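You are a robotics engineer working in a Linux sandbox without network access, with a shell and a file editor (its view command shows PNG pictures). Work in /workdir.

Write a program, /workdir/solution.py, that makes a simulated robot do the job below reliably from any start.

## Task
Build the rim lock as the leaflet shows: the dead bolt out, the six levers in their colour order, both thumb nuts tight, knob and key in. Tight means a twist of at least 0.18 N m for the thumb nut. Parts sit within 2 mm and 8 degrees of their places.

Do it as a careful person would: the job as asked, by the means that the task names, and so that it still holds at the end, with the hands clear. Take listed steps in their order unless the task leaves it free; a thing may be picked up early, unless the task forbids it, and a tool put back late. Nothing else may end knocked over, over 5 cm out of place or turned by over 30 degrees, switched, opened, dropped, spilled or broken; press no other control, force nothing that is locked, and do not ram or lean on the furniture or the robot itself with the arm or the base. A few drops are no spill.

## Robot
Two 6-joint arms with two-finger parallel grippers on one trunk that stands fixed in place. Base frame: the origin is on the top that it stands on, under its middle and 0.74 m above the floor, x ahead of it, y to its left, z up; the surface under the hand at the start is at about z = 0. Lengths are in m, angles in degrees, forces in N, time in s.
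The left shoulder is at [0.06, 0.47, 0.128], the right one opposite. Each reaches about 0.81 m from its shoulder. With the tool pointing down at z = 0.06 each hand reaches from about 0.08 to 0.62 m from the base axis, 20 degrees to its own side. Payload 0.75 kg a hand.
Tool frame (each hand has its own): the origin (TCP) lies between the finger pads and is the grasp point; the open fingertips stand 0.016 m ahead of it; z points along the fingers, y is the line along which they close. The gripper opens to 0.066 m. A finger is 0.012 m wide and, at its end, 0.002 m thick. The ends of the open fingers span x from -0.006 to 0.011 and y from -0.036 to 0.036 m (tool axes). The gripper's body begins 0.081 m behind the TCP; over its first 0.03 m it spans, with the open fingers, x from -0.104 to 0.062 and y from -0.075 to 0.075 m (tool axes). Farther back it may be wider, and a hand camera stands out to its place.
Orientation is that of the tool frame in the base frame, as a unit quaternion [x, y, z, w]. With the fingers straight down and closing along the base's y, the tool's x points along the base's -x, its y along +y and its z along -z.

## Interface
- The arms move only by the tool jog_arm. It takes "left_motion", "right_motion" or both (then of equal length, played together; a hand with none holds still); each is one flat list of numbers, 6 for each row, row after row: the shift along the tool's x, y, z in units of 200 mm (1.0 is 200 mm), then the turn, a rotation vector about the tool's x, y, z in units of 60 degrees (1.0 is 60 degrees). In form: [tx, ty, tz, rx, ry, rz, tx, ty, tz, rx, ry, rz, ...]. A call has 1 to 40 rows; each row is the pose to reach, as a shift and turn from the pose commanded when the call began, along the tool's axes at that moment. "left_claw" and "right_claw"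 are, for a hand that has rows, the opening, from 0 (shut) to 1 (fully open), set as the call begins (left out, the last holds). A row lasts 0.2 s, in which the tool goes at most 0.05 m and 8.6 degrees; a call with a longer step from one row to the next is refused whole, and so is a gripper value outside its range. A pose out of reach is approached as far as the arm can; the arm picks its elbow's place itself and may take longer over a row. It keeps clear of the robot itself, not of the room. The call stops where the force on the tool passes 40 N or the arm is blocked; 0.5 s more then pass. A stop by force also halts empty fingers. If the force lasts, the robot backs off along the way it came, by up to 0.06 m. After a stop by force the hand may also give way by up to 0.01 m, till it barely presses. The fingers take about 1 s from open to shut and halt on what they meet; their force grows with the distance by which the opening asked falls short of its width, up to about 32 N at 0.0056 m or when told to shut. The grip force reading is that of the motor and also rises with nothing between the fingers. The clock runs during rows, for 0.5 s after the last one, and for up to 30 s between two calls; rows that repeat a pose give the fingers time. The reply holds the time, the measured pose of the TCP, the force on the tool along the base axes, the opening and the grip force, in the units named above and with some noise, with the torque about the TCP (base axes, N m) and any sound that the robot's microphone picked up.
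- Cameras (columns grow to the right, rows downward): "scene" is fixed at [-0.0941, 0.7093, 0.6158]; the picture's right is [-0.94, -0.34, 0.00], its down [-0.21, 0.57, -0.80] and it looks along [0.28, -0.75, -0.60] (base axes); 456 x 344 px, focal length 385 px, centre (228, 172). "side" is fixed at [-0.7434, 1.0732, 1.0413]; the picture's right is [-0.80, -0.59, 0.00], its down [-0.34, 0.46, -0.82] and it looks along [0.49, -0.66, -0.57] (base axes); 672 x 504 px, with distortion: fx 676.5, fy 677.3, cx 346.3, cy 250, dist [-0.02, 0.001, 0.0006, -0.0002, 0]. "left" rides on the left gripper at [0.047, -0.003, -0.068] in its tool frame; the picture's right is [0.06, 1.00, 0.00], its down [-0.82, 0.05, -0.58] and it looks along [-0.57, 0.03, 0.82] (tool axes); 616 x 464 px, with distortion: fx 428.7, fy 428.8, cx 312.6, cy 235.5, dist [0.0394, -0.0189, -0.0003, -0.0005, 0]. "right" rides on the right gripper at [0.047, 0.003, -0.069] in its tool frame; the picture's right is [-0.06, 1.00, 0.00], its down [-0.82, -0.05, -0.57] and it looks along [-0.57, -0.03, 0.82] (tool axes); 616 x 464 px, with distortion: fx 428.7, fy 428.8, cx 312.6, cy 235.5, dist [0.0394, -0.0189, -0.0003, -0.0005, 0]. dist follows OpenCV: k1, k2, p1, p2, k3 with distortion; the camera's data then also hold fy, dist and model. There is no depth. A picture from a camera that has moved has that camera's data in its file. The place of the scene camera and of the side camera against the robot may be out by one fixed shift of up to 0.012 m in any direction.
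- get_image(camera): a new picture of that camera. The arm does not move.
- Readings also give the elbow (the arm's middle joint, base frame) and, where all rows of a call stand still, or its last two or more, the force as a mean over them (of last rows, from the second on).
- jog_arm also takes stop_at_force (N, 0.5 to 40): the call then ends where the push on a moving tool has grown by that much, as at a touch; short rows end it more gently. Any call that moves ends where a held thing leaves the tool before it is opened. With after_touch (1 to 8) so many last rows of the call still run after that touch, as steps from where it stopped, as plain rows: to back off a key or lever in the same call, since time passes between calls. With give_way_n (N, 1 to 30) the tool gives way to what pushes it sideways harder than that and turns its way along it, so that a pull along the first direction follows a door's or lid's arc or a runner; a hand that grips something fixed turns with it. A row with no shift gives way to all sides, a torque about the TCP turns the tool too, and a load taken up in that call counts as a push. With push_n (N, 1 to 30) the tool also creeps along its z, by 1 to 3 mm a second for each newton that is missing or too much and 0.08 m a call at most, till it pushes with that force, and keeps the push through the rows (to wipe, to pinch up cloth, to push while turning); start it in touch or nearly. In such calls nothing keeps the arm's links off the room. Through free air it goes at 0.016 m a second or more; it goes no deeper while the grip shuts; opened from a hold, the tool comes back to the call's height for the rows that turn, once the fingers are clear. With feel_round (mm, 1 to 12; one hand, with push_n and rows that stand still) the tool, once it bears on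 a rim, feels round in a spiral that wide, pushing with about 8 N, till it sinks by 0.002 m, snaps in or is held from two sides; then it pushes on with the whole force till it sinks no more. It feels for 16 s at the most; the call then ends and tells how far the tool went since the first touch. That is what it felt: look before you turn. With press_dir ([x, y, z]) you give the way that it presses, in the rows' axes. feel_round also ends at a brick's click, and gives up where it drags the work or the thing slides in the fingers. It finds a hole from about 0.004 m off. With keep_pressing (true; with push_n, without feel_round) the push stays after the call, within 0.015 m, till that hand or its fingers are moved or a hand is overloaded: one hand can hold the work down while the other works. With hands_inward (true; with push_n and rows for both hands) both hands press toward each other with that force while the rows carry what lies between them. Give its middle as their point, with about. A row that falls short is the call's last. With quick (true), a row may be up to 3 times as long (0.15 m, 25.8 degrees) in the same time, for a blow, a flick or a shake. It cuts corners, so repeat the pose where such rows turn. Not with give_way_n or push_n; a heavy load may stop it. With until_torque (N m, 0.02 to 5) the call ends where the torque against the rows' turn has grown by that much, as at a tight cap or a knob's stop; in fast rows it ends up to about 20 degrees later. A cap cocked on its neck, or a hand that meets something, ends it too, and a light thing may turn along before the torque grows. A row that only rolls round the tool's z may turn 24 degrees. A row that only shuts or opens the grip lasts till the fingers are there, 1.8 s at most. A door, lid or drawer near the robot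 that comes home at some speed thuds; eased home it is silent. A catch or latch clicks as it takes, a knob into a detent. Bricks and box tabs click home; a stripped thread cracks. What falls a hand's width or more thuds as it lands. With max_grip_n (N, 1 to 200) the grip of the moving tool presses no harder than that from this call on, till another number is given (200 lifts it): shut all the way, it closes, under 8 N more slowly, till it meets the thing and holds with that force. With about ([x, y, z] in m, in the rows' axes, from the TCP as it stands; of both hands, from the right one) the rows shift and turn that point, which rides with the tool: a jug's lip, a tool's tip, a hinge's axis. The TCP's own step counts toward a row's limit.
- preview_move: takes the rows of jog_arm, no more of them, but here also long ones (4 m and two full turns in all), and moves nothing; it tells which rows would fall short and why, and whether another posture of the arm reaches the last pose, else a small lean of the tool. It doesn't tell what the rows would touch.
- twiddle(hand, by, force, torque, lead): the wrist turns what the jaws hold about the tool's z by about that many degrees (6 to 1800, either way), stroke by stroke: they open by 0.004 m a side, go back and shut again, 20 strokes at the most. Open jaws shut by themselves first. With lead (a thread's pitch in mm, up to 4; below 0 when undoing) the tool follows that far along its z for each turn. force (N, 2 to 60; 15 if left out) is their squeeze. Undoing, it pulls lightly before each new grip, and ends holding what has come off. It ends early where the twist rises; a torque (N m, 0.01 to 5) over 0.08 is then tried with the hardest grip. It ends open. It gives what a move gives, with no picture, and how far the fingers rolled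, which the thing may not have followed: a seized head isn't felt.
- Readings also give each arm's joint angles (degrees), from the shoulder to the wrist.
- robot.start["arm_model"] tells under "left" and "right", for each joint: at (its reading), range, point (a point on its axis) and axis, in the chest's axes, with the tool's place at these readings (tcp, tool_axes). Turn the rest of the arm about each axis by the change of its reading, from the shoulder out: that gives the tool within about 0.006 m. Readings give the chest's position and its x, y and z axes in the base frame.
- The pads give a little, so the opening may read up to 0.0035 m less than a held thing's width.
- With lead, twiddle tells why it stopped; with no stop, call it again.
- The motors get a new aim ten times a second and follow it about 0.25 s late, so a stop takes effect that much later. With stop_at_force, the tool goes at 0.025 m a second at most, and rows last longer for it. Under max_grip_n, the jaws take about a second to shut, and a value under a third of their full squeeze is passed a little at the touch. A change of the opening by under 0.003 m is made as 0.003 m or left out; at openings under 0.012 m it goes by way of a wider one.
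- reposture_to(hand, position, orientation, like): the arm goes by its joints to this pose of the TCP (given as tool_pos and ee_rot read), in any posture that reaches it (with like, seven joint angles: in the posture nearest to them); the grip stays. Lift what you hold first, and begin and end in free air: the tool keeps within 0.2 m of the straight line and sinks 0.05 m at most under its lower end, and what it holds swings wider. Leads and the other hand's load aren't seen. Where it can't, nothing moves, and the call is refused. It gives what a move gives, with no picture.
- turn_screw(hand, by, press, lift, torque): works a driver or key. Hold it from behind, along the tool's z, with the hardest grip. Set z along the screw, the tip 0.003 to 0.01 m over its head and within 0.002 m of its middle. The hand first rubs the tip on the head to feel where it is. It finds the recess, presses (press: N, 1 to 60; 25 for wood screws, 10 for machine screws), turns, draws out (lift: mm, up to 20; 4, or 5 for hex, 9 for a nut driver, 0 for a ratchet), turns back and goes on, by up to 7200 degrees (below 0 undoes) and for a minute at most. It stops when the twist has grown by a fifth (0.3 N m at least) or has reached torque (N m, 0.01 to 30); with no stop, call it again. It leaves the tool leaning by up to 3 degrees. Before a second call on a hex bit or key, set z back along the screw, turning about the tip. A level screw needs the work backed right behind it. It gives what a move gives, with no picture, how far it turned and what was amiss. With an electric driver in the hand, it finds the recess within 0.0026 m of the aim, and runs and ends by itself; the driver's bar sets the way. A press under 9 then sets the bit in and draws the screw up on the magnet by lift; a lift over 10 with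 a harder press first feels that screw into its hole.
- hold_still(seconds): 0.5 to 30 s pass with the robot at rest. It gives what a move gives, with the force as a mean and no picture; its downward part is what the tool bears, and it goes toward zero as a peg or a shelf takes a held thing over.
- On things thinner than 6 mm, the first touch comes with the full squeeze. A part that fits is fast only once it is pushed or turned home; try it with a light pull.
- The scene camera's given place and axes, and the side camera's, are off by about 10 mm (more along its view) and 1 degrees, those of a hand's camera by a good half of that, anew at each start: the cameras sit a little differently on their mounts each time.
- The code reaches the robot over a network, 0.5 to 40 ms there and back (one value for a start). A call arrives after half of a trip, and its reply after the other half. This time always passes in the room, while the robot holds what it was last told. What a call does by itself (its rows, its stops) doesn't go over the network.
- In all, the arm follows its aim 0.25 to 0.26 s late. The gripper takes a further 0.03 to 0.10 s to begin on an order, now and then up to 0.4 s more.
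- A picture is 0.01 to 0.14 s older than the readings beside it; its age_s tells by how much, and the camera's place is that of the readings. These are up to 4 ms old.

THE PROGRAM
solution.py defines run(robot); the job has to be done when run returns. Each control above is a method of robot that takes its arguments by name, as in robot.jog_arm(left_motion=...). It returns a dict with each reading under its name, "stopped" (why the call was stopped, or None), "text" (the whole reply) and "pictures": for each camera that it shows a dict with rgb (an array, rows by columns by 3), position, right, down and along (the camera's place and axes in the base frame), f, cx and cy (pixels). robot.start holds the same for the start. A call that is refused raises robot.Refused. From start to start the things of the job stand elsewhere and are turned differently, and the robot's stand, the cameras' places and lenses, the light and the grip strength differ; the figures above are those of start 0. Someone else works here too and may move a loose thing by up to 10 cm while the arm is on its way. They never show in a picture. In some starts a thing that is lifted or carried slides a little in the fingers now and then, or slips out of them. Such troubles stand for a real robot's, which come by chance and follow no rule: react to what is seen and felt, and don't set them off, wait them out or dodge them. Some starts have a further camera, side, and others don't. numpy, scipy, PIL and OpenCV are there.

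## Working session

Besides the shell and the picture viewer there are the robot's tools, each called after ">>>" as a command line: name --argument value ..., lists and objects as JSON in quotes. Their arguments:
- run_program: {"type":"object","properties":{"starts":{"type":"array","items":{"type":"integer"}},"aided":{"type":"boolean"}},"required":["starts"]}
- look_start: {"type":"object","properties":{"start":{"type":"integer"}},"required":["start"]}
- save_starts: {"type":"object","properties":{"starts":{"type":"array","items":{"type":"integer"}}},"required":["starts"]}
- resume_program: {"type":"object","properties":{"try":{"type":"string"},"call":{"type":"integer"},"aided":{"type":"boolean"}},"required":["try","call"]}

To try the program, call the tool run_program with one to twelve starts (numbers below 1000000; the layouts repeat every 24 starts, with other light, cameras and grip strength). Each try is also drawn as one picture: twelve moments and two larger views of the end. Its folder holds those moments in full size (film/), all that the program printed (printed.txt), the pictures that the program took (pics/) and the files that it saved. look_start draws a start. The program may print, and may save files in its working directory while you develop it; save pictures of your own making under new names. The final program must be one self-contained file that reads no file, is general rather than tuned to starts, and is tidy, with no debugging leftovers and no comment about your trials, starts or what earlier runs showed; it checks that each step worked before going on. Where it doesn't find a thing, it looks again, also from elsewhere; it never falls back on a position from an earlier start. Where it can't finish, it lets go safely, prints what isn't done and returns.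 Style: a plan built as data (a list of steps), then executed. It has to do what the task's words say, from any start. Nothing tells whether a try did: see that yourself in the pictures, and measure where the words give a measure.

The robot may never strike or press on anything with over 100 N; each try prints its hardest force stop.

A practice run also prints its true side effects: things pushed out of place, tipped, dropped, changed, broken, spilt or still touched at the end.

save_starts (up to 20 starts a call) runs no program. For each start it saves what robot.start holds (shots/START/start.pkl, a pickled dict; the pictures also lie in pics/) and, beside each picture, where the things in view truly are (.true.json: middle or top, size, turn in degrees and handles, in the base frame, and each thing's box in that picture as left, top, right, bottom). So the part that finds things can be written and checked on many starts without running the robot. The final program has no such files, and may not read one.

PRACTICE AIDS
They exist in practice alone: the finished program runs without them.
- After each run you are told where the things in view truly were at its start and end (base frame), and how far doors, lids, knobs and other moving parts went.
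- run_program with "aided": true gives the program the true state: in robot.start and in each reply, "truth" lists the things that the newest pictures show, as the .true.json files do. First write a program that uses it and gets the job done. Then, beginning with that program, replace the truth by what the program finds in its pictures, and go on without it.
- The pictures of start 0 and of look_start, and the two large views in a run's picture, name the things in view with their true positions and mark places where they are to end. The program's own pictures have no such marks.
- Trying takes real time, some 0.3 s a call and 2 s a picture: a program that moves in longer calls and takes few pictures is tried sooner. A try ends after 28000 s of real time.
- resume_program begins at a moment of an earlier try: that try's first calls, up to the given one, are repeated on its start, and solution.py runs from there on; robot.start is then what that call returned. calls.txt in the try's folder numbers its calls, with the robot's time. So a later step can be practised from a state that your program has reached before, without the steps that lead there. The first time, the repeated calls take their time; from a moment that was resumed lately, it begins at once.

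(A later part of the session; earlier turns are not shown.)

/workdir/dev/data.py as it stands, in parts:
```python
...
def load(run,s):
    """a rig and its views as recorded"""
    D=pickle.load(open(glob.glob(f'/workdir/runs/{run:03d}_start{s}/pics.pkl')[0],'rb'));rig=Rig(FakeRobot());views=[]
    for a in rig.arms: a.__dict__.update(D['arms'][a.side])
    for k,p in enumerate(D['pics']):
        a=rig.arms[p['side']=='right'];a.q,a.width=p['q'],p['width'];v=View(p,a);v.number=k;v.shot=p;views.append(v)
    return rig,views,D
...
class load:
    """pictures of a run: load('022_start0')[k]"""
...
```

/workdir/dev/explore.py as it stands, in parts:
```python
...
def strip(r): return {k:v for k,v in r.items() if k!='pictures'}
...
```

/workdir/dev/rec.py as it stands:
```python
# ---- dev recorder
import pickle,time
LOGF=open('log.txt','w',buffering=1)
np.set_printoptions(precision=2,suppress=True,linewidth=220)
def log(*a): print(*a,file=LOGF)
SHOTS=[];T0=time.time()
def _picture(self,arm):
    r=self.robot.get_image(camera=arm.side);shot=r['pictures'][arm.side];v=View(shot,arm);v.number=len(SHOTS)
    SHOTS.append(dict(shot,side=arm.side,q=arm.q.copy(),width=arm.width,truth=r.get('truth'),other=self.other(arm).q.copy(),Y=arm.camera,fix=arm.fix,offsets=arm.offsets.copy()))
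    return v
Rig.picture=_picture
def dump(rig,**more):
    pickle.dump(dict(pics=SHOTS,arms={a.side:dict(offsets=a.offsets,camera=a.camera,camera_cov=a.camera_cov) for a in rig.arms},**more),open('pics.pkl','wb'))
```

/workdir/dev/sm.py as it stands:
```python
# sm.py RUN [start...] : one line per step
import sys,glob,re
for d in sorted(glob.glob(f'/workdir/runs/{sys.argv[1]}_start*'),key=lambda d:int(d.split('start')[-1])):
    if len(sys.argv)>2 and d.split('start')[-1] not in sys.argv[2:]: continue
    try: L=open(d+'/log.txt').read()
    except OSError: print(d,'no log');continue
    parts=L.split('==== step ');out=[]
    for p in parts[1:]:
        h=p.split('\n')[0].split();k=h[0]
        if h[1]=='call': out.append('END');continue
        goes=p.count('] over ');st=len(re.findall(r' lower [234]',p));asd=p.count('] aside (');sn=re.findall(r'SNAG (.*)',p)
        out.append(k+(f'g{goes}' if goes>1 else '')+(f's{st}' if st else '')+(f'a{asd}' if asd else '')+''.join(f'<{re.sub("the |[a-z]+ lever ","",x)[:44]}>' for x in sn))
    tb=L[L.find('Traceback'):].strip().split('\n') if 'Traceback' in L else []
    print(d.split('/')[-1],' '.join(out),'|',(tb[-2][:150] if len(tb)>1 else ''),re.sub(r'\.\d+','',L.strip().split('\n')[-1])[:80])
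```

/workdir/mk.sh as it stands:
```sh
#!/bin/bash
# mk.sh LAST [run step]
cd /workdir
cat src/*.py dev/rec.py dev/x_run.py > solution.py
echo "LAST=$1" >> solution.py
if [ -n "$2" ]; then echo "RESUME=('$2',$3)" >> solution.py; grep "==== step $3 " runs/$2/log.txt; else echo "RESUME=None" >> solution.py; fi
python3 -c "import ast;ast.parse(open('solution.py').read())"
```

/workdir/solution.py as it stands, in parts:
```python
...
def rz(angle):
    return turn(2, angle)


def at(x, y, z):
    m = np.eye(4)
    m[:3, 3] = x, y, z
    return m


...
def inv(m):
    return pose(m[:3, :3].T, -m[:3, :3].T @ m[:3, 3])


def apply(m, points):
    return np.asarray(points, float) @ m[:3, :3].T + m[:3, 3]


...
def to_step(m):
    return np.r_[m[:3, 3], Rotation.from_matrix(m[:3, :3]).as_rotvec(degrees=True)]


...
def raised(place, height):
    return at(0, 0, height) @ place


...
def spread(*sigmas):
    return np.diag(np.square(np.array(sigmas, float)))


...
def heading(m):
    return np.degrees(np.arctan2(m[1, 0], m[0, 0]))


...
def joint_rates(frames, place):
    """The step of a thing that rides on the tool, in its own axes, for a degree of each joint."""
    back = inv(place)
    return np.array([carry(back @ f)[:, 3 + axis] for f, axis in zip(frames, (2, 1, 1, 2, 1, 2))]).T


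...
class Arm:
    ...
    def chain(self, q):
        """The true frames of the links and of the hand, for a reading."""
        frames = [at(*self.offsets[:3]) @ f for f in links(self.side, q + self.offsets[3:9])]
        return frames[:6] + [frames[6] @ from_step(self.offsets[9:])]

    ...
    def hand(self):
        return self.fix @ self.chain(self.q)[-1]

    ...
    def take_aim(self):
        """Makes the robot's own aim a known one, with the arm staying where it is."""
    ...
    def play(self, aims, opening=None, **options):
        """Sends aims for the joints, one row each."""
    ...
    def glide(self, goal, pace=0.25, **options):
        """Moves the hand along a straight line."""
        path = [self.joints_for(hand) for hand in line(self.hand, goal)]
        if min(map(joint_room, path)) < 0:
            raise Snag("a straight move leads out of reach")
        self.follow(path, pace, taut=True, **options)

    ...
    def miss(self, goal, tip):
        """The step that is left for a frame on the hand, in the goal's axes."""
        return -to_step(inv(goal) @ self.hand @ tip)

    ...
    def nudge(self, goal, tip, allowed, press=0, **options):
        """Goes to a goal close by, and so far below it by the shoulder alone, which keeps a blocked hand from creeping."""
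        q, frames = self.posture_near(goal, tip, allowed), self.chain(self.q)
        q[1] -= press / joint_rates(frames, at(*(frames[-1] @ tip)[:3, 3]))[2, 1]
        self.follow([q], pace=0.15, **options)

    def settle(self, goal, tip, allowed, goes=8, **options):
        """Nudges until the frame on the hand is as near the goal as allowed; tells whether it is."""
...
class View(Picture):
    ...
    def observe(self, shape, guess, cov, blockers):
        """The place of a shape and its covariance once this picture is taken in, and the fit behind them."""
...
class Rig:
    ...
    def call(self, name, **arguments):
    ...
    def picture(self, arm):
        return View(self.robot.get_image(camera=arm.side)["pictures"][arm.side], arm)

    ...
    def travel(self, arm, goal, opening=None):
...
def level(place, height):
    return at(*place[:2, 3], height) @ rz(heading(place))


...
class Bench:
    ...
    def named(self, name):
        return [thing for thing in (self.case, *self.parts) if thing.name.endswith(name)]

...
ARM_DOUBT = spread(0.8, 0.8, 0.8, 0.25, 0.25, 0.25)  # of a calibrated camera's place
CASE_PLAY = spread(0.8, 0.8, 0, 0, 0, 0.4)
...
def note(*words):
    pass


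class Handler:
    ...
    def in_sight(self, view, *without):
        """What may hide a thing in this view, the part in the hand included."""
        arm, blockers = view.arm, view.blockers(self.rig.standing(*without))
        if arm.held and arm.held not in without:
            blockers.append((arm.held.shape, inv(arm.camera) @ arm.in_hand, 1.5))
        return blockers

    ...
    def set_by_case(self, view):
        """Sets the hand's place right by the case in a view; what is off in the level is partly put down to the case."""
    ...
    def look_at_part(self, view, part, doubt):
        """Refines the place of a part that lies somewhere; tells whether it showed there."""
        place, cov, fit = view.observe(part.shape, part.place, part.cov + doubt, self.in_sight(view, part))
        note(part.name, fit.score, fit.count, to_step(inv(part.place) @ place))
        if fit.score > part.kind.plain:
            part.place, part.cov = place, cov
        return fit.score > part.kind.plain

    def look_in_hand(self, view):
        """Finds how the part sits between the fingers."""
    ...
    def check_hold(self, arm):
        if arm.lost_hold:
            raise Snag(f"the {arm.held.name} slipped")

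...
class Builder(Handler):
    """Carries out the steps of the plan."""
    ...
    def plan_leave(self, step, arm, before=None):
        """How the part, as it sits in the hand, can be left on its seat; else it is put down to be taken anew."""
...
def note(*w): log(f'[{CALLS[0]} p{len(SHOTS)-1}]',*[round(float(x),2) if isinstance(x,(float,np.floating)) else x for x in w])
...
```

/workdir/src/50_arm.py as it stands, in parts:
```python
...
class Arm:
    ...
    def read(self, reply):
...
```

```bash
cd /workdir && cat > tmp/t5.py <<'E'
exec(open('/workdir/dev/data.py').read())
import re
for f in sorted(glob.glob('runs/02[2-9]_start*/log.txt')+glob.glob('runs/03*_start*/log.txt')):
    run=f.split('/')[1];L=open(f).read().split('\n')
    if len(sys.argv)>1 and run<sys.argv[1]: continue
    try: D=load(run)
    except Exception: continue
    for i,l in enumerate(L):
        m=re.match(r'\[\d+ p(\d+)\] in hand',l)
        if m and 'set down' not in L[i+1]:
            p=D.pics[int(m[1])]
            if not p.get('held') or p['held'][0]!='key': continue
            H=p['held'][1];j=i+1;hs=[]
            while j<len(L) and 'in hand' not in L[j] and 'seated' not in L[j] and '====' not in L[j]:
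                if '  lower' in L[j]: hs.append(-np.array(L[j].split('[')[2].split(']')[0].split(),float))
                j+=1
            if not hs: continue
            hs=np.array(hs);k=np.flatnonzero(hs[:,2]<13.5)
            print(run,m[1],H[:3,1].round(0),len(hs),'min',hs[:,2].min().round(1),*(('in at',k[0],hs[k[0]].round(1),hs[k[min(1,len(k)-1)]].round(1)) if len(k) else ('stalls mean',hs.mean(0).round(1),'sd',hs.std(0).round(1))))
E
python3 tmp/t5.py | cut -c1-200; grep -n "def cover_shape" -A14 src/40_models.py; grep -n "KEYHOLE\|KEY_PIN" src/*.py | head
```

```text
023_start4 107 [-1.  0. -0.] 6 min 17.1 stalls mean [-1.2  0.1 17.2 -0.8  0.1  0.1] sd [0.4 0.2 0.1 0.3 0.2 0.2]
023_start4 108 [-1.  0.  0.] 15 min 2.0 in at 8 [ 0.2 -0.8 12.  -0.3 -0.8  0.2] [-0.2 -0.9  7.6 -0.2 -0.5  0.1]
025_start1 69 [-1. -0. -0.] 10 min 1.9 in at 5 [-0.8 -0.8 12.8 -0.  -0.6  0.2] [-0.5 -0.6 10.2  0.1 -0.5 -0.2]
025_start13 67 [-1.  0. -0.] 12 min 2.0 in at 7 [ 0.  -0.2 13.5 -0.6 -0.5  0.1] [-0.3  0.  11.1 -0.6 -0.6  0. ]
025_start16 95 [ 1. -0. -0.] 4 min 0.6 in at 1 [ 0.4 -0.6 12.2  0.2 -0.6 -0. ] [-0.  -0.5  7.6  0.2 -0.2 -0. ]
025_start6 72 [-1. -0.  0.] 6 min 17.2 stalls mean [-1.4 -0.3 17.3  2.  -0.5  0.1] sd [0.4 0.1 0.1 0.2 0.3 0.2]
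025_start6 73 [-1. -0. -0.] 7 min 16.0 stalls mean [-0.5  0.5 16.3 -1.8  0.1  0. ] sd [0.4 0.2 0.5 0.2 0.1 0. ]
025_start6 74 [-1. -0. -0.] 6 min 17.0 stalls mean [-0.3  0.1 17.1 -0.1 -0.3  0. ] sd [0.5 0.1 0.1 0.1 0.1 0.1]
025_start6 75 [-1. -0. -0.] 11 min 1.8 in at 7 [ 0.6 -1.  11.8 -0.3 -0.5  0.3] [ 0.2 -0.5  5.8 -0.1 -0.1  0.2]
025_start8 87 [-1. -0. -0.] 5 min 17.5 stalls mean [-1.  -0.4 17.5 -0.1 -0.3 -0. ] sd [0.1 1.1 0.1 0.1 0.2 0.2]
025_start8 88 [-1. -0. -0.] 6 min 17.5 stalls mean [-0.6 -0.4 17.6  2.3 -0.3 -0. ] sd [0.4 0.2 0.1 0.  0.2 0. ]
025_start8 89 [-1. -0. -0.] 10 min 2.2 in at 6 [ 0.3  0.9 11.1 -0.  -0.3 -0. ] [0.2 1.7 5.  0.1 0.2 0. ]
026_start12 67 [-1. -0. -0.] 11 min 17.1 stalls mean [-0.7 -0.3 17.4  0.4 -0.4 -0.2] sd [0.8 0.8 0.3 0.3 0.1 0.1]
026_start12 68 [-1. -0. -0.] 10 min 17.1 stalls mean [-1.   0.2 17.4  0.6 -0.  -0.1] sd [0.7 1.  0.2 0.2 0.4 0.1]
026_start12 69 [-1. -0. -0.] 15 min 2.0 in at 11 [ 0.8 -1.1 12.1 -0.6  0.   0. ] [ 0.5 -0.8  6.6 -0.6 -0.3  0.1]
026_start17 61 [-1.  0. -0.] 10 min 17.2 stalls mean [-1.2  0.1 17.5  0.3 -0.1 -0. ] sd [0.5 0.9 0.1 0.2 0.2 0. ]
026_start17 62 [-1.  0. -0.] 12 min 17.3 stalls mean [-0.7  0.3 17.6  2.6 -0.3  0.1] sd [0.9 0.7 0.5 0.3 0.2 0.2]
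026_start17 64 [-1.  0. -1.] 5 min 0.6 in at 1 [ 1.2 -0.1 12.   1.4 -0.2 -0.1] [ 0.7  0.2  5.4  1.3 -0.4  0.1]
026_start19 67 [-1.  0. -0.] 11 min 1.5 in at 7 [ 0.8 -0.7 10.3 -0.  -1.2  0.1] [ 0.6 -0.8  4.8  0.  -0.8  0.1]
026_start20 63 [-1. -0. -0.] 11 min 17.7 stalls mean [ 0.3  0.2 17.9 -1.7 -0.1 -0.2] sd [0.4 0.9 0.2 0.3 0.2 0.2]
026_start20 64 [-1. -0.  0.] 12 min 1.5 in at 7 [ 0.4 -0.9 13.2 -1.  -0.8 -0.1] [ 0.  -1.  10.  -1.  -1.  -0.1]
026_start22 68 [ 1. -0.  0.] 14 min 1.0 in at 8 [-0.4 -1.6 11.6 -0.1 -1.1  0.2] [-0.6 -0.5  6.5  0.2 -0.7 -0.2]
026_start3 68 [-1. -0. -0.] 11 min 1.8 in at 6 [ 0.9 -1.4 12.4 -1.2 -0.8 -0. ] [ 0.2 -0.1  7.9 -0.8 -0.4 -0. ]
027_start26 130 [-1.  0. -0.] 12 min 14.2 stalls mean [-0.1 -0.2 16.4 -0.8  0.9  0. ] sd [0.5 0.7 1.5 0.3 0.2 0.2]
027_start26 131 [-1. -0.  0.] 12 min 17.0 stalls mean [-0.4 -0.1 17.1  2.2  0.8 -0.1] sd [0.4 0.6 0.1 0.1 0.2 0.1]
027_start26 132 [-1. -0. -0.] 12 min 17.1 stalls mean [-0.2  0.2 17.5  1.6  1.  -0.1] sd [0.4 0.7 0.3 0.2 0.3 0.1]
027_start26 133 [-1. -0. -0.] 33 min 9.0 in at 17 [ 0.5  1.5 13.2 -1.   0.5  0.1] [ 0.3  1.3 13.  -1.2  0.6 -0.1]
027_start26 134 [-1. -0. -0.] 20 min 9.0 in at 6 [ 0.1  0.1 12.9 -0.7  0.4 -0. ] [ 0.4  0.1 11.3 -0.7  0.2 -0. ]
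027_start26 135 [-1. -0. -0.] 15 min 8.5 in at 2 [ 0.1  0.2 12.6 -0.2  0.8  0. ] [ 0.1  0.1 10.6 -0.2  0.6 -0. ]
027_start26 140 [-1. -0. -0.] 18 min 8.3 in at 4 [ 0.6  0.1 13.3 -0.7  0.5  0.1] [ 0.1 -0.  11.7 -0.8  0.4  0.1]
027_start26 141 [-1. -0.  0.] 12 min 16.3 stalls mean [-0.5 -0.1 16.7  2.4  0.8  0. ] sd [0.5 0.7 0.4 0.2 0.2 0.1]
027_start26 142 [-1. -0. -0.] 12 min 17.0 stalls mean [-0.6  0.6 17.2  0.3  1.1 -0. ] sd [0.5 0.8 0.4 0.2 0.4 0.1]
027_start26 143 [-1. -0. -0.] 12 min 17.0 stalls mean [-0.3  0.3 17.5  0.2  0.8 -0. ] sd [0.4 0.8 0.5 0.2 0.1 0.1]
027_start26 144 [-1. -0. -0.] 12 min 16.8 stalls mean [-0.4  0.  17.1 -0.3  0.9 -0.1] sd [0.5 0.8 0.1 0.2 0.3 0.1]
027_start26 145 [-1. -0. -0.] 22 min 8.9 in at 9 [ 0.1  1.  12.5 -1.3  0.4 -0.1] [-0.7  1.   9.6 -1.4  0.3 -0.1]
027_start26 150 [-1. -0.  0.] 13 min 16.3 stalls mean [-0.5  0.2 17.   1.6  1.2 -0.1] sd [0.5 1.  1.1 0.2 0.3 0.1]
027_start26 151 [-1. -0. -0.] 13 min 16.7 stalls mean [-0.8  0.4 17.1  0.5  1.2 -0.1] sd [0.4 0.8 0.5 0.2 0.1 0.1]
027_start26 152 [-1. -0. -0.] 12 min 16.7 stalls mean [-0.5  0.6 17.  -0.2  0.8 -0. ] sd [0.5 0.7 0.1 0.2 0.2 0.1]
027_start26 153 [-1. -0. -0.] 11 min 16.6 stalls mean [-0.8  0.3 17.  -0.1  0.8 -0.1] sd [0.4 0.8 0.2 0.2 0.2 0.1]
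027_start26 154 [-1. -0. -0.] 13 min 16.6 stalls mean [-0.4  0.5 17.2 -0.   0.7 -0.1] sd [0.7 0.7 0.7 0.2 0.3 0.1]
027_start26 155 [-1. -0. -0.] 12 min 16.6 stalls mean [-0.4  0.3 17.  -0.1  0.9 -0.1] sd [0.5 0.8 0.1 0.2 0.3 0.1]
027_start26 164 [ 0. -1. -0.] 12 min 17.7 stalls mean [ 0.9  1.2 18.2 -0.6  2.6 -0.3] sd [0.9 1.  0.3 0.4 1.  0.5]
027_start26 170 [-0. -1. -0.] 12 min 17.5 stalls mean [ 1.1  0.6 18.  -0.2  2.6 -0.3] sd [0.9 0.9 0.3 0.4 0.9 0.5]
027_start26 171 [-0. -1. -0.] 12 min 17.2 stalls mean [ 1.3  0.3 17.8 -0.2  0.8 -0.2] sd [0.8 0.8 0.3 0.2 1.3 0.4]
027_start26 173 [ 0. -1. -0.] 12 min 16.5 stalls mean [ 1.4  0.3 16.9  0.4  1.4  0.2] sd [1.  0.5 0.4 0.3 0.3 0.3]
027_start26 174 [-0. -1. -0.] 14 min 8.6 in at 2 [-1.3 -0.  10.6 -0.2  1.5  0.1] [ 0.9 -0.2  9.2  0.1  1.2 -0.2]
027_start26 175 [-0. -1. -0.] 15 min 8.7 in at 2 [-0.5  0.4 11.9  0.4  2.5  0.2] [0.7 0.4 8.8 0.7 0.5 1. ]
027_start26 180 [ 0. -1. -0.] 11 min 17.8 stalls mean [ 0.8  0.9 18.1  0.3  2.2  0. ] sd [0.6 0.8 0.2 0.5 0.4 0.3]
027_start26 181 [-0. -1. -0.] 11 min 17.6 stalls mean [ 1.1  0.8 18.  -0.5  0.6 -0.6] sd [0.9 1.3 0.2 0.3 0.7 0.4]
027_start26 183 [-0. -1. -0.] 18 min 9.0 in at 5 [ 0.3  0.5 12.4  0.5  1.5  0.1] [ 1.1 -0.   9.4  0.4  1.5  0. ]
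027_start26 184 [-0. -1. -0.] 16 min 8.7 in at 3 [-0.  -0.4 12.1 -0.9  2.  -0.3] [ 0.1  0.   9.1 -0.6  0.2  0.3]
027_start26 185 [-0. -1. -0.] 12 min 16.2 stalls mean [ 0.4 -0.  16.6  0.7  1.9  0.6] sd [1.  0.4 0.2 0.3 0.3 0.3]
027_start26 190 [-0. -1. -0.] 12 min 16.8 stalls mean [ 0.4  1.1 17.1  0.1  1.5 -0.7] sd [0.6 1.1 0.1 0.3 0.6 0.5]
027_start26 191 [-0. -1. -0.] 12 min 17.5 stalls mean [ 1.2  1.1 17.9 -0.2  0.3 -0.4] sd [0.6 0.9 0.2 0.3 0.7 0.4]
027_start26 193 [ 0. -1. -0.] 16 min 9.0 in at 3 [-0.6  0.1 11.7  0.1  2.4  0. ] [ 0.2  0.1  9.6  0.2  2.4 -0.2]
027_start26 194 [ 0. -1. -0.] 19 min 8.5 in at 6 [-1.5  0.5 11.1  0.6  3.  -0.2] [ 0.3 -0.4  9.   0.2  2.7 -0.2]
027_start26 195 [-0. -1. -0.] 15 min 8.8 in at 3 [-1.1  0.  10.9  0.2  2.9 -0.2] [ 2.4 -0.4  9.9 -0.1  2.2 -0.2]
027_start26 200 [-0. -1. -0.] 12 min 17.3 stalls mean [ 1.1  0.9 17.7 -0.8  1.8 -1.1] sd [0.8 1.  0.2 0.3 0.6 0.3]
027_start26 201 [ 0. -1.  0.] 12 min 17.2 stalls mean [ 1.1  0.4 17.5 -0.   0.7 -0. ] sd [0.7 0.9 0.2 0.2 0.8 0.5]
027_start26 203 [ 0. -1. -0.] 18 min 8.8 in at 5 [-0.5 -0.  12.7  0.2  1.6 -0.1] [-0.3 -0.2 10.2 -0.1  1.6 -0.2]
027_start26 204 [ 0. -1. -0.] 17 min 8.6 in at 4 [-1.1  0.1 11.5  0.1  2.2  0. ] [ 0.  -0.2  9.3  0.1  2.  -0.2]
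027_start29 105 [-1.  0. -0.] 12 min 16.8 stalls mean [-0.2 -0.  17.1  1.1  0.7 -0.2] sd [0.5 0.7 0.1 0.3 0.4 0.2]
027_start29 106 [-1.  0. -0.] 12 min 17.0 stalls mean [-0.1  0.1 17.3 -0.  -0.  -0. ] sd [0.4 0.9 0.2 0.3 0.4 0.1]
027_start29 107 [-1.  0. -0.] 12 min 16.6 stalls mean [ 0.1 -0.1 16.9 -0.1  0.6 -0. ] sd [0.5 0.8 0.1 0.3 0.3 0.1]
027_start29 108 [-1.  0. -0.] 11 min 17.0 stalls mean [-0.6  0.1 17.4 -0.3  0.6 -0. ] sd [0.5 0.9 0.5 0.3 0.3 0.1]
027_start29 109 [-1.  0. -0.] 11 min 16.9 stalls mean [-0.6 -0.2 17.7 -0.4  1.   0. ] sd [0.6 1.  1.1 0.2 0.3 0.1]
027_start29 110 [-1.  0. -0.] 12 min 16.5 stalls mean [-0.2 -0.  17.  -0.4  0.8 -0.1] sd [0.5 0.8 0.4 0.2 0.3 0.1]
027_start29 119 [ 0.  1. -0.] 12 min 16.4 stalls mean [-1.5  0.2 17.   0.  -0.9  0. ] sd [1.  0.9 0.2 0.3 0.5 0.4]
027_start29 121 [-0.  1.  0.] 12 min 1.1 in at 7 [ 1.  -0.2 13.  -0.1 -0.2 -0.2] [ 0.3  0.2 10.6 -0.1 -0.2 -0.2]
027_start33 105 [-1. -0. -0.] 17 min 0.9 in at 6 [-0.5  1.7 13.4  2.1  0.2 -0.2] [ 0.1  1.2  9.9  1.6 -0.1 -0.1]
027_start41 128 [-1.  0. -0.] 19 min 8.6 in at 6 [ 0.6 -0.2 13.1  0.1 -0.2  0. ] [ 0.9 -0.3  9.4  0.  -0.6  0. ]
027_start41 129 [-1. -0. -0.] 16 min 8.8 in at 3 [ 0.2 -0.1 10.8  0.1  0.5 -0.1] [-0.2 -0.2  8.9  0.1  0.5 -0.1]
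027_start41 130 [-1.  0. -0.] 16 min 8.4 in at 3 [ 0.3 -0.3 11.3 -0.1  0.5 -0.1] [-0.3 -0.   8.7 -0.1  0.5 -0.1]
027_start41 131 [-1.  0. -0.] 20 min 1.6 in at 10 [ 0.3  1.2 12.8  0.9 -0.3 -0.1] [-0.1  1.4 12.2  0.9 -0.3 -0.1]
126:def cover_shape():
127-    top = COVER_THICKNESS
128-    arc = circle(*KEYHOLE, 3.92, 18, -60)[:16]
129-    s = Shape().prism(rectangle(-62, 62, -46.2, 46.2, 3.5), top - 0.05, top, solid=False).bulk(-61, 61, -45, 45, 0, top)
130-    for hole in (np.vstack([arc, [(-3.85, -42.65), (-0.05, -42.65)]]), *(circle(*stud, 2.7) for stud in STUDS)):
131-        s.mark(np.c_[np.vstack([hole, hole[:1]]), np.full(len(hole) + 1, top)])
132-    s.lathe(*FOLLOWER_HOLE, [(14, top), (14, 14), (13, 15)])
133-    return s.lathe(*FOLLOWER_HOLE, [(5, 14), (6.27, 15)], hole=True)
134-
135-
136-def nut_shape():
137-    return Shape().rod(0, 0, 12.45, 3.5, 12.25).rod(0, 0, 6.9, 0, 3.5).rod(0, 0, 2.87, 0, 12.25, hole=True)
138-
139-
140-def key_shape():
src/40_models.py:78:    s.rod(*PIVOT, 1.75, floor, 0).rod(*KEY_PIN, 1.57, floor, -4.1).box(-51.15, -47.5, 20.9, 35.1, floor, -3.5)
src/40_models.py:128:    arc = circle(*KEYHOLE, 3.92, 18, -60)[:16]
src/40_models.py:198:KEY_PIN, KEYHOLE = (-2.05, -29.6), (-1.95, -30.1)
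src/90_plan.py:44:    FitStep("key bush", "case", at(*KEY_PIN, FLOOR), 18.4, play=(0.5, 0.5, 5), drop=9),
src/90_plan.py:55:    FitStep("key", "case", at(*KEYHOLE, -14), 16.5, play=(0.4, 0.4, 1), enough=2.3, through=Gate("cover", 12.5), beside=(8, 0),
```

```bash
cd /workdir && awk '/==== step 19/,/==== step 20/' runs/027_start41/log.txt | cut -c1-130 | head -100; grep "====" runs/027_start41/log.txt | tail -6
```

```text
==== step 19 key call 719 cpu 174 real 2764
[719 p126] move ('right', np.float64(0.3), 18.1, 0, 10.1, 0, 0, 0)
[719 p126] - None
[722 p127] key 0.78 180 [ 0.76  0.93  0.63  0.05 -0.05 -0.17]
[725 p127] before grip [-0.56 -0.9  -0.61 -0.01 -0.04 -0.06] 0 [ 0.8 -0.2  0.8]
[727 p127] after grip [-0.64 -0.82 -0.63 -0.02 -0.05 -0.06] 3.6
[730 p128] in hand 0.65 0.67 0.65 148 [ 0.27 -0.09 -0.64  0.43 -0.34  0.2 ]
[730 p128] case 0.6 212 [ 0.84  0.66 -0.11  0.18 -0.03  0.5 ]
[730 p128] cover 0.75 179 [-0.31 -0.18 -0.01  0.02  0.03 -0.06]
[734 p128] over [  0.76  -0.78 -19.21  -0.45  -0.78   0.  ] 0 11
[735 p128]   lower 0 [  1.72   0.3  -17.05  -0.19  -0.85  -0.04] [-1.  -1.4  4.1]
[736 p128]   lower 0 [  1.23   0.41 -17.11  -0.18  -0.75  -0.15] [-0.9 -0.2  3.3]
[737 p128]   lower 1 [  0.82   0.18 -17.15  -0.23  -0.62  -0.17] [-1.3 -3.8  3.4]
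[739 p128]   lower 2 [  0.74  -0.03 -17.12  -0.29  -0.55  -0.02] [-1.3 -2.7  4.2]
[741 p128]   lower 3 [  0.48   0.52 -17.18  -0.15  -0.34  -0.29] [ 0.2 -2.9  3.9]
[743 p128]   lower 4 [  1.4   -0.34 -16.93  -0.3   -0.55   0.01] [ 0.7 -0.9  5.8]
[745 p128]   lower 5 [ -0.64   0.19 -13.1   -0.13   0.23  -0.03] [ 0.3 -3.4 -0.3]
[746 p128]   lower 0 [-0.87  0.34 -9.41 -0.03  0.59 -0.  ] [ 0.2 -2.8 -0.4]
[747 p128]   lower 0 [-0.41 -0.05 -8.87 -0.06  0.49  0.02] [-1.5 -7.3  8.6]
[748 p128]   lower 1 [-0.32 -0.17 -8.89 -0.09  0.48  0.01] [-1.3 -4.7  4. ]
[750 p128]   lower 2 [-0.26  0.14 -8.76 -0.04  0.55  0.  ] [-0.3 -5.8  4.4]
[752 p128]   lower 3 [-0.2   0.05 -8.63  0.15  0.57 -0.15] [-0.6 -4.8  6.9]
[754 p128]   lower 4 [-0.08 -0.05 -8.9   0.14  0.54 -0.15] [-0.2 -5.   6.5]
[756 p128]   lower 5 [-0.08 -0.14 -8.9   0.14  0.53 -0.14] [-1.3 -4.8  4.7]
[758 p128]   lower 6 [-0.05 -0.01 -9.36  0.38  0.43  0.06] [ 0.7 -0.2  2.5]
[761 p128]   lower 7 [-0.13 -0.06 -8.85  0.54  0.63 -0.04] [-0.1 -4.8  6.5]
[763 p128]   lower 8 [-0.14 -0.2  -8.94  0.36  0.65 -0.27] [-0.8 -4.8  5.1]
[765 p128]   lower 9 [-0.37  0.05 -8.95  0.59  0.71  0.1 ] [ 0.4 -1.6  3.8]
[768 p128]   lower 10 [-0.08 -0.16 -8.75  0.78  0.79 -0.38] [ 0.4 -3.4  8.2]
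[771 p129] in hand 0.58 0.57 0.58 154 [ 0.05  0.03 -0.3  -0.25  0.09 -0.45]
[771 p129] case 0.6 205 [-0.03  0.06 -0.07 -0.12  0.06  0.13]
[771 p129] cover 0.77 167 [ 0.03 -0.01  0.    0.   -0.01 -0.05]
[772 p129] over [  0.62   0.58 -19.58  -0.13  -1.43  -0.25] 0 11
[773 p129]   lower 0 [  0.16  -0.03 -17.04  -0.24  -1.11   0.19] [-0.2 -3.7 -0.9]
[774 p129]   lower 0 [ -0.56   0.22 -14.93  -0.14  -0.75   0.11] [ 0.2 -4.7 -0.8]
[775 p129]   lower 0 [ -0.72   0.16 -13.5   -0.11  -0.6    0.11] [-0.1 -1.8 -1. ]
[776 p129]   lower 1 [ -0.25   0.14 -10.75  -0.08  -0.5    0.09] [ 0.  -2.4  0.3]
[777 p129]   lower 0 [ 0.21  0.21 -8.94 -0.07 -0.46  0.08] [-0.2 -4.4  5.8]
[778 p129]   lower 0 [ 0.27  0.13 -8.86 -0.07 -0.47  0.08] [ 0.  -6.8  7.6]
[779 p129]   lower 1 [ 0.14  0.13 -8.83 -0.03 -0.31  0.11] [-0.1 -4.1  2.1]
[781 p129]   lower 2 [-0.11  0.15 -8.79 -0.03 -0.3   0.11] [-0.6 -3.6  4. ]
[783 p129]   lower 3 [ 0.2  -0.02 -8.79  0.09 -0.28  0.04] [ 1.4 -2.2  8.8]
[785 p129]   lower 4 [ 0.14  0.08 -8.83  0.07 -0.2   0.08] [-0.3 -3.8  3.3]
[787 p129]   lower 5 [ 0.55 -0.1  -8.77 -0.   -0.1   0.  ] [-1.3 -4.   2.6]
[789 p129]   lower 6 [-0.21  0.11 -8.86  0.24  0.05  0.06] [-0.6 -6.2  3.6]
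[792 p129]   lower 7 [ 0.1  -0.18 -8.94  0.41  0.3   0.09] [-1.2 -2.7  9.1]
[794 p129]   lower 8 [ 0.17 -0.19 -8.95  0.35  0.56 -0.02] [-0.8 -2.4  3.1]
[796 p129]   lower 9 [ 0.09  0.37 -8.99  0.71  0.75 -0.13] [ 0.7 -4.3  4.1]
[799 p129]   lower 10 [ 0.13  0.12 -8.82  0.69  1.03 -0.38] [ 0.8 -0.9  8.5]
[802 p130] in hand 0.58 0.59 0.58 162 [ 0.09 -0.01 -0.2  -0.19  0.07 -0.07]
[802 p130] case 0.61 204 [-0.08  0.1   0.22  0.01 -0.07 -0.04]
[802 p130] cover 0.76 164 [-0.01 -0.02  0.    0.   -0.01  0.02]
[803 p130] over [  0.19   0.08 -20.85  -0.15  -1.34  -0.18] 0 11
[804 p130]   lower 0 [ -0.6   -0.02 -17.47  -0.05  -0.92   0.08] [-0.2 -3.3 -0.4]
[805 p130]   lower 0 [ -0.39   0.24 -15.14   0.    -0.77   0.04] [-1.2 -1.9  0.2]
[806 p130]   lower 0 [ -0.11   0.13 -13.51   0.01  -0.73   0.04] [-0.6 -1.   1.2]
[807 p130]   lower 0 [ -0.27   0.3  -11.32   0.08  -0.5    0.07] [-0.7 -1.5  0.1]
[808 p130]   lower 0 [ 0.31  0.03 -8.74  0.08 -0.48  0.08] [-0.3 -3.4  4.2]
[809 p130]   lower 0 [ 0.43  0.   -8.66  0.09 -0.45  0.08] [-0.6 -7.3  8.2]
[810 p130]   lower 1 [ 0.43  0.   -8.66  0.09 -0.45  0.08] [-0.7 -3.4  6.5]
[812 p130]   lower 2 [-0.52  0.36 -8.67  0.13 -0.21  0.03] [-1.  -4.2  4.6]
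[814 p130]   lower 3 [ 0.2   0.07 -8.6   0.13 -0.17  0.04] [-0.1 -2.8  5.3]
[816 p130]   lower 4 [ 0.   -0.09 -8.72  0.13 -0.13  0.05] [ 0.6 -3.2  2.5]
[818 p130]   lower 5 [ 0.08 -0.14 -8.7   0.06 -0.16  0.01] [-0.2 -1.9  2.5]
[820 p130]   lower 6 [ 0.37 -0.06 -8.53  0.27 -0.31  0.16] [ 0.  -0.2  3.6]
[823 p130]   lower 7 [ 0.28 -0.08 -8.68  0.44 -0.11  0.  ] [-0.9 -2.7  9.8]
[825 p130]   lower 8 [ 0.08 -0.16 -8.54  0.4   0.23 -0.09] [-2.8 -4.5  5.3]
[827 p130]   lower 9 [ 0.03  0.11 -8.57  0.89  0.57  0.19] [-0.2 -3.9  3.1]
[830 p130]   lower 10 [ 0.08 -0.17 -8.45  1.06  0.73  0.34] [-0.1 -4.6  3.8]
[833 p131] in hand 0.62 0.6 0.62 148 [-0.12  0.01 -0.3  -0.06 -1.29  0.12]
[833 p131] case 0.61 208 [-0.09  0.02 -0.13  0.04  0.01  0.06]
[833 p131] cover 0.76 176 [ 0.02  0.02 -0.    0.02 -0.   -0.03]
[836 p131] over [ -0.19   0.58 -19.51  -0.89  -1.15   0.08] 0 11
[837 p131]   lower 0 [ -0.05   0.34 -17.27  -0.87  -1.     0.09] [-1.6 -4.5  1.9]
[838 p131]   lower 0 [ -0.05   0.34 -17.27  -0.87  -1.     0.09] [-1.5 -2.9  2.1]
[839 p131]   lower 1 [  0.24   0.23 -17.21  -0.87  -1.     0.09] [-1.2 -2.5  2.4]
[841 p131]   lower 2 [  0.47   0.48 -17.18  -0.78  -0.57   0.04] [-0.5 -3.9  2.7]
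[843 p131]   lower 3 [  0.78  -0.05 -17.11  -0.84  -0.47  -0.08] [-0.6 -1.3  7. ]
[845 p131]   lower 4 [ -0.01   0.48 -16.89  -0.72  -0.22  -0.07] [-1.1 -3.5  1.7]
[847 p131]   lower 5 [  0.5   -0.5  -17.1   -0.93  -0.3   -0.13] [-1.2 -5.2  4.1]
[849 p131]   lower 6 [  0.15   1.12 -17.    -0.5   -0.19   0.  ] [ 0.2 -1.5  3.4]
[852 p131]   lower 7 [  0.59   0.37 -16.86  -0.79  -0.11   0.33] [-0.2 -3.6  5. ]
[854 p131]   lower 8 [ -0.41  -1.18 -14.37  -1.06   0.28  -0.05] [-0.5 -3.2 -0.7]
[855 p131]   lower 0 [ -0.3   -1.15 -12.85  -0.89   0.33   0.08] [ 0.1 -1.7  0.8]
[856 p131]   lower 0 [  0.07  -1.45 -12.25  -0.89   0.29   0.13] [ 0.1 -1.3  2.1]
[857 p131]   lower 1 [-0.45 -1.02 -9.5  -0.73  0.6  -0.16] [-0.4 -3.3 -0.9]
[858 p131]   lower 0 [ 0.41 -1.41 -8.77 -0.55  0.04  0.12] [0.  1.3 7.7]
[859 p131]   lower 1 [-0.21 -1.4  -8.76 -0.48  0.32 -0.16] [ 0.2 -3.5  2.6]
[861 p131]   lower 2 [-0.16 -1.07 -8.58 -0.17  0.31  0.06] [ 0.3 -4.1  4.8]
[863 p131]   lower 3 [-0.26 -1.08 -6.98  0.1   0.55  0.32] [-0.7 -3.7  0.9]
[864 p131]   lower 0 [ 0.28 -0.79 -3.23  0.21 -0.06  0.02] [0.3 2.9 0.9]
[865 p131]   lower 0 [ 0.12 -0.73 -1.56  0.25  0.05  0.02] [ 0.1 -3.8  2.5]
[866 p131]   lower 0 [ 0.21 -0.7  -1.57  0.34  0.02 -0.  ] [-0.2 -1.8  2.2]
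[870 p132] case 0.62 299 [ 0.11 -0.   -0.53  0.    0.08  0.07]
[870 p132] key 0.6 145 [ 0.07  0.06  0.53 -0.32 -0.16 -0.13]
[870 p132] seated [-0.02  0.22  0.53 -0.32 -0.16 -0.13] 1.0
  truth key bush [0.152, -0.008, 0.016] -126.0 0
  truth pipe key [0.153, -0.009, 0.05] -90.0 1
==== step 20 knob call 870 cpu 177 real 4166
==== step 16 cover call 505 cpu 164 real 1326
==== step 17 thumb nut call 530 cpu 165 real 1380
==== step 18 thumb nut call 623 cpu 169 real 2072
==== step 19 key call 719 cpu 174 real 2764
==== step 20 knob call 870 cpu 177 real 4166
==== step 21 call 902
```

```bash
cd /workdir && grep -l "feel_round\|push_n" -r dev tmp src* 2>/dev/null; cat dev/ins.py; python3 dev/sm.py 027 | cut -c1-250 | head -60; cat src/30_kin.py | head -40
```

```text
import glob,re,sys
name=sys.argv[1]
for f in sorted(glob.glob(f'/workdir/runs/{sys.argv[2]}_*/log.txt')):
    on=False;out=[]
    for l in open(f):
        if l.startswith('===='): on=re.match(r'==== step \d+ '+name+' call',l)
        if not on: continue
        v=lambda i:[float(x) for x in re.findall(r'-?\d+\.\d*',l.split('[')[i].split(']')[0])]
        if 'in hand' in l: a=v(2);out.append(f'\n   hand x{a[0]:.1f} z{a[2]:.1f} p{a[4]:.1f}:')
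        if '] over' in l or ' lower ' in l: a=v(2);out.append(f'({a[0]:.1f},{a[1]:.1f}|{-a[2]:.1f})')
        if '] move' in l: out.append(l.split("'")[1][0] if "'" in l else '-')
    if out: print(f.split('/')[-2],''.join(out))
027_start26 0s2 1 2 3s1 4s2 5s2 6s1 7s2 8 9 10 11 12 13s1 14 15 16 17 18s2<arm was stopped: stopped in row 2 (left hand><arm was stopped: stopped in row 5 (left hand><nut does not show between fingers><arm was stopped: stopped in row 9 (left hand><ar
027_start29 0 1 2 3s1 4 5 6 7 8 9 10s1 11 12 13s1<follower is not where it was> 14 15 16 17 18 19g8s24a1<key does not go in> 20s6 END |  cpu 106 real 4628
027_start31 0s1 1 2 3 4s3 5s1 6 7s1 8s3 9 10s1 11 12s1 13s1 14 15 16 17s1<nut does not show between fingers><arm was stopped: stopped in row 8 (right han><arm was stopped: stopped in row 9 (right han><arm was stopped: stopped in row 9 (right han><arm
027_start33 0 1 2s1 3 4 5s2 6s3 7 8 9 10 11 12s1 13 14 15 16 17 18 19s6 20s1 END |  cpu 99 real 2628
027_start41 0 1 2s2 3s1 4s2 5s2 6 7s1 8 9 10g2s6 11 12a3<fingers did not close on latch spring as the><latch spring is not where it was><there is no way to take latch spring><latch spring is not where it was><there is no way to take latch spring><the
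027_start46 0s1 1 2 3 4s2 5s3 6 7 8<GAVE UP> 9 10 11 12 13s2 14 15 16 17s1<nut does not show between fingers><arm was stopped: stopped in row 6 (left hand><arm was stopped: stopped in row 9 (left hand><nut does not show between fingers><arm was stopp
# ---------------------------------------------------------------- arm geometry

SHOULDER = {"left": (60, 470, 128), "right": (60, -470, 128)}
JOINT_SIGN = {"left": np.array([-1, 1, 1, -1, 1, -1]), "right": np.ones(6)}
JOINT_LOW = np.array([-175, -104, 2, -175, 6, -175])  # the wrist is kept bent one way
JOINT_HIGH = np.array([175, 70, 178, 175, 126, 175])
ELBOW_OFFSET, UPPER_ARM, FOREARM, HAND = 59.5, 300.0, 300.0, 199.7
HAND_CORE = np.array([(0, y, -69, 143.5) for y in (-36, 0, 36)] + [(2, y, 2, 133) for y in (-26, 0, 26)])  # point, distance
DOWN = ry(180)


def links(side, q):
    """The frame behind each joint, and last the tool's."""
    frames = [at(*SHOULDER[side]) @ rz(q[0])]
    for step in (ry(q[1]), at(ELBOW_OFFSET, 0, UPPER_ARM) @ ry(q[2]), at(0, 0, FOREARM) @ rz(q[3]),
                 ry(q[4]), rz(q[5]), at(0, 0, HAND)):
        frames.append(frames[-1] @ step)
    return frames


def tool_pose(side, q):
    return links(side, q)[-1]


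def joint_angles(side, tool):
    """Joint angles for a tool pose, with the elbow up and the wrist bent down; None when out of reach."""
    wrist = tool[:3, 3] - HAND * tool[:3, 2] - SHOULDER[side]
    upper = np.hypot(ELBOW_OFFSET, UPPER_ARM)
    cosine = (wrist @ wrist - upper ** 2 - FOREARM ** 2) / (2 * upper * FOREARM)
    if abs(cosine) > 1:
        return None
    bend, offset = np.arccos(cosine), np.arctan2(ELBOW_OFFSET, UPPER_ARM)
    rise = np.arctan2(np.hypot(*wrist[:2]), wrist[2]) - np.arctan2(FOREARM * np.sin(bend), upper + FOREARM * cosine)
    q = np.degrees([np.arctan2(wrist[1], wrist[0]), rise - offset, bend + offset])
    w = (rz(q[0]) @ ry(q[1] + q[2]))[:3, :3].T @ tool[:3, :3]
    return np.r_[q, np.degrees([np.arctan2(w[1, 2], w[0, 2]), np.arccos(np.clip(w[2, 2], -1, 1)),
                                np.arctan2(w[2, 1], -w[2, 0])])]


def joint_room(q):
```

```bash
cd /workdir && cat > dev/x_key.py <<'E'

_sink=Builder.sink;_insert=Builder.insert;TR=[]
def wrist_moves(arm,tip,moves):
    frames=arm.chain(arm.q);rates=joint_rates(frames,frames[-1]@tip)[[0,1,5],3:]
    return [arm.aim+np.r_[0,0,0,o] for o in np.linalg.lstsq(rates,np.array(moves,float).T,rcond=0.02)[0].T]
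def key_insert(self,step,arm):
    if step.name!='key': return _insert(self,step,arm)
    self.look_in_hand(self.rig.picture(arm));note('bit',arm.in_hand[:3,1])
    case=self.bench.case;guide=self.bench.named('cover')[0]
    leave,up=self.plan_leave(step,arm),at(*apply(rz(heading(case.place)),(*step.beside,step.entry+10)))
    self.rig.travel(arm,up@leave.place@inv(arm.in_hand))
    for how,off in [('diag',(5,3)),('feel',(1.3,0)),('spiral',(0,-1.2)),('feel',(-.9,.9)),('spiral',(1.2,0)),('spiral',(-.9,.9))]:
        self.check_hold(arm);view=self.rig.picture(arm);self.look_in_hand(view);self.set_by_case(view);self.look_at_part(view,guide,spread(.5,.4,.05,.05,.05,.4))
        leave=self.plan_leave(step,arm,leave)
        goal=at(*apply(case.place@step.seat,step.lead))@rz(heading(case.place));tip=arm.in_hand@inv(leave.place)@goal
        gate=level(guide.place@inv(case.place@guide.seat)@goal,goal[2,3]);aim=gate@at(*off,0);t0=time.time()
        note('TRIAL',how,off,to_step(inv(goal)@gate))
        arm.settle(raised(aim,step.entry+3.5),tip,(.9,.9,2,2,2,1.5),goes=3)
        for _ in range(2): arm.nudge(raised(aim,step.entry),tip,(.4,.4,.5,1,1,1),2,free=False)
        note('landed',-arm.miss(gate,tip),arm.force)
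        if -arm.miss(gate,tip)[2]>15.5:
            if how=='diag':
                def seen():
                    v=self.rig.picture(arm);pl,_,f=v.observe(guide.shape,guide.place,ARM_DOUBT+CASE_PLAY,self.in_sight(v,guide,case))
                    return to_step(inv(pl@step.seat)@arm.hand@tip)[:3]
                note('seen',seen())
                for m,a in zip([(2,0),(0,2),(-2,0),(0,-2)],wrist_moves(arm,tip,[(2,0,0),(0,2,0),(-2,0,0),(0,-2,0)])):
                    arm.play([a,a]);note('moved',m,-arm.miss(gate,tip),arm.force,'seen',seen())
            if how=='feel':
                r=self.rig.call('jog_arm',**{arm.side+'_motion':[0.]*18},push_n=4,feel_round=3);note('felt',-arm.miss(gate,tip),arm.force,r['time_s']);arm.take_aim()
            if how=='spiral':
                t=np.linspace(0,1,39)[1:];r=2.4*t**.7;a=22*t**.8
                arm.play(wrist_moves(arm,tip,np.c_[r*np.cos(a),r*np.sin(a),0*t].tolist()+[(0,0,0)]))
            note('RESULT',how,-arm.miss(gate,tip),arm.force,round(time.time()-t0))
        arm.glide(raised(arm.hand,step.entry+6+arm.miss(gate,tip)[2]));arm.glide(up@goal@inv(tip))
    return _insert(self,step,arm)
Builder.insert=key_insert
_kinds=kinds
def kinds():
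    K=_kinds();away=int(os.path.basename(os.getcwd())[-1:].strip('abcdefghijklmnopqrstuvwxyz_') or RNG.integers(2))%2
    for g in K['key'].grips: g.cost+=3*((inv(g.place)[0,1]>0.5)!=away)+3*(abs(g.pitch)>5)
    return K
SKIP=(0,1,2,3,4,5,6,7,9,10,11,12,13,14,15,20)
E
./mk.sh 99; cat dev/x_key.py >> solution.py
```

```text
(no output)
```

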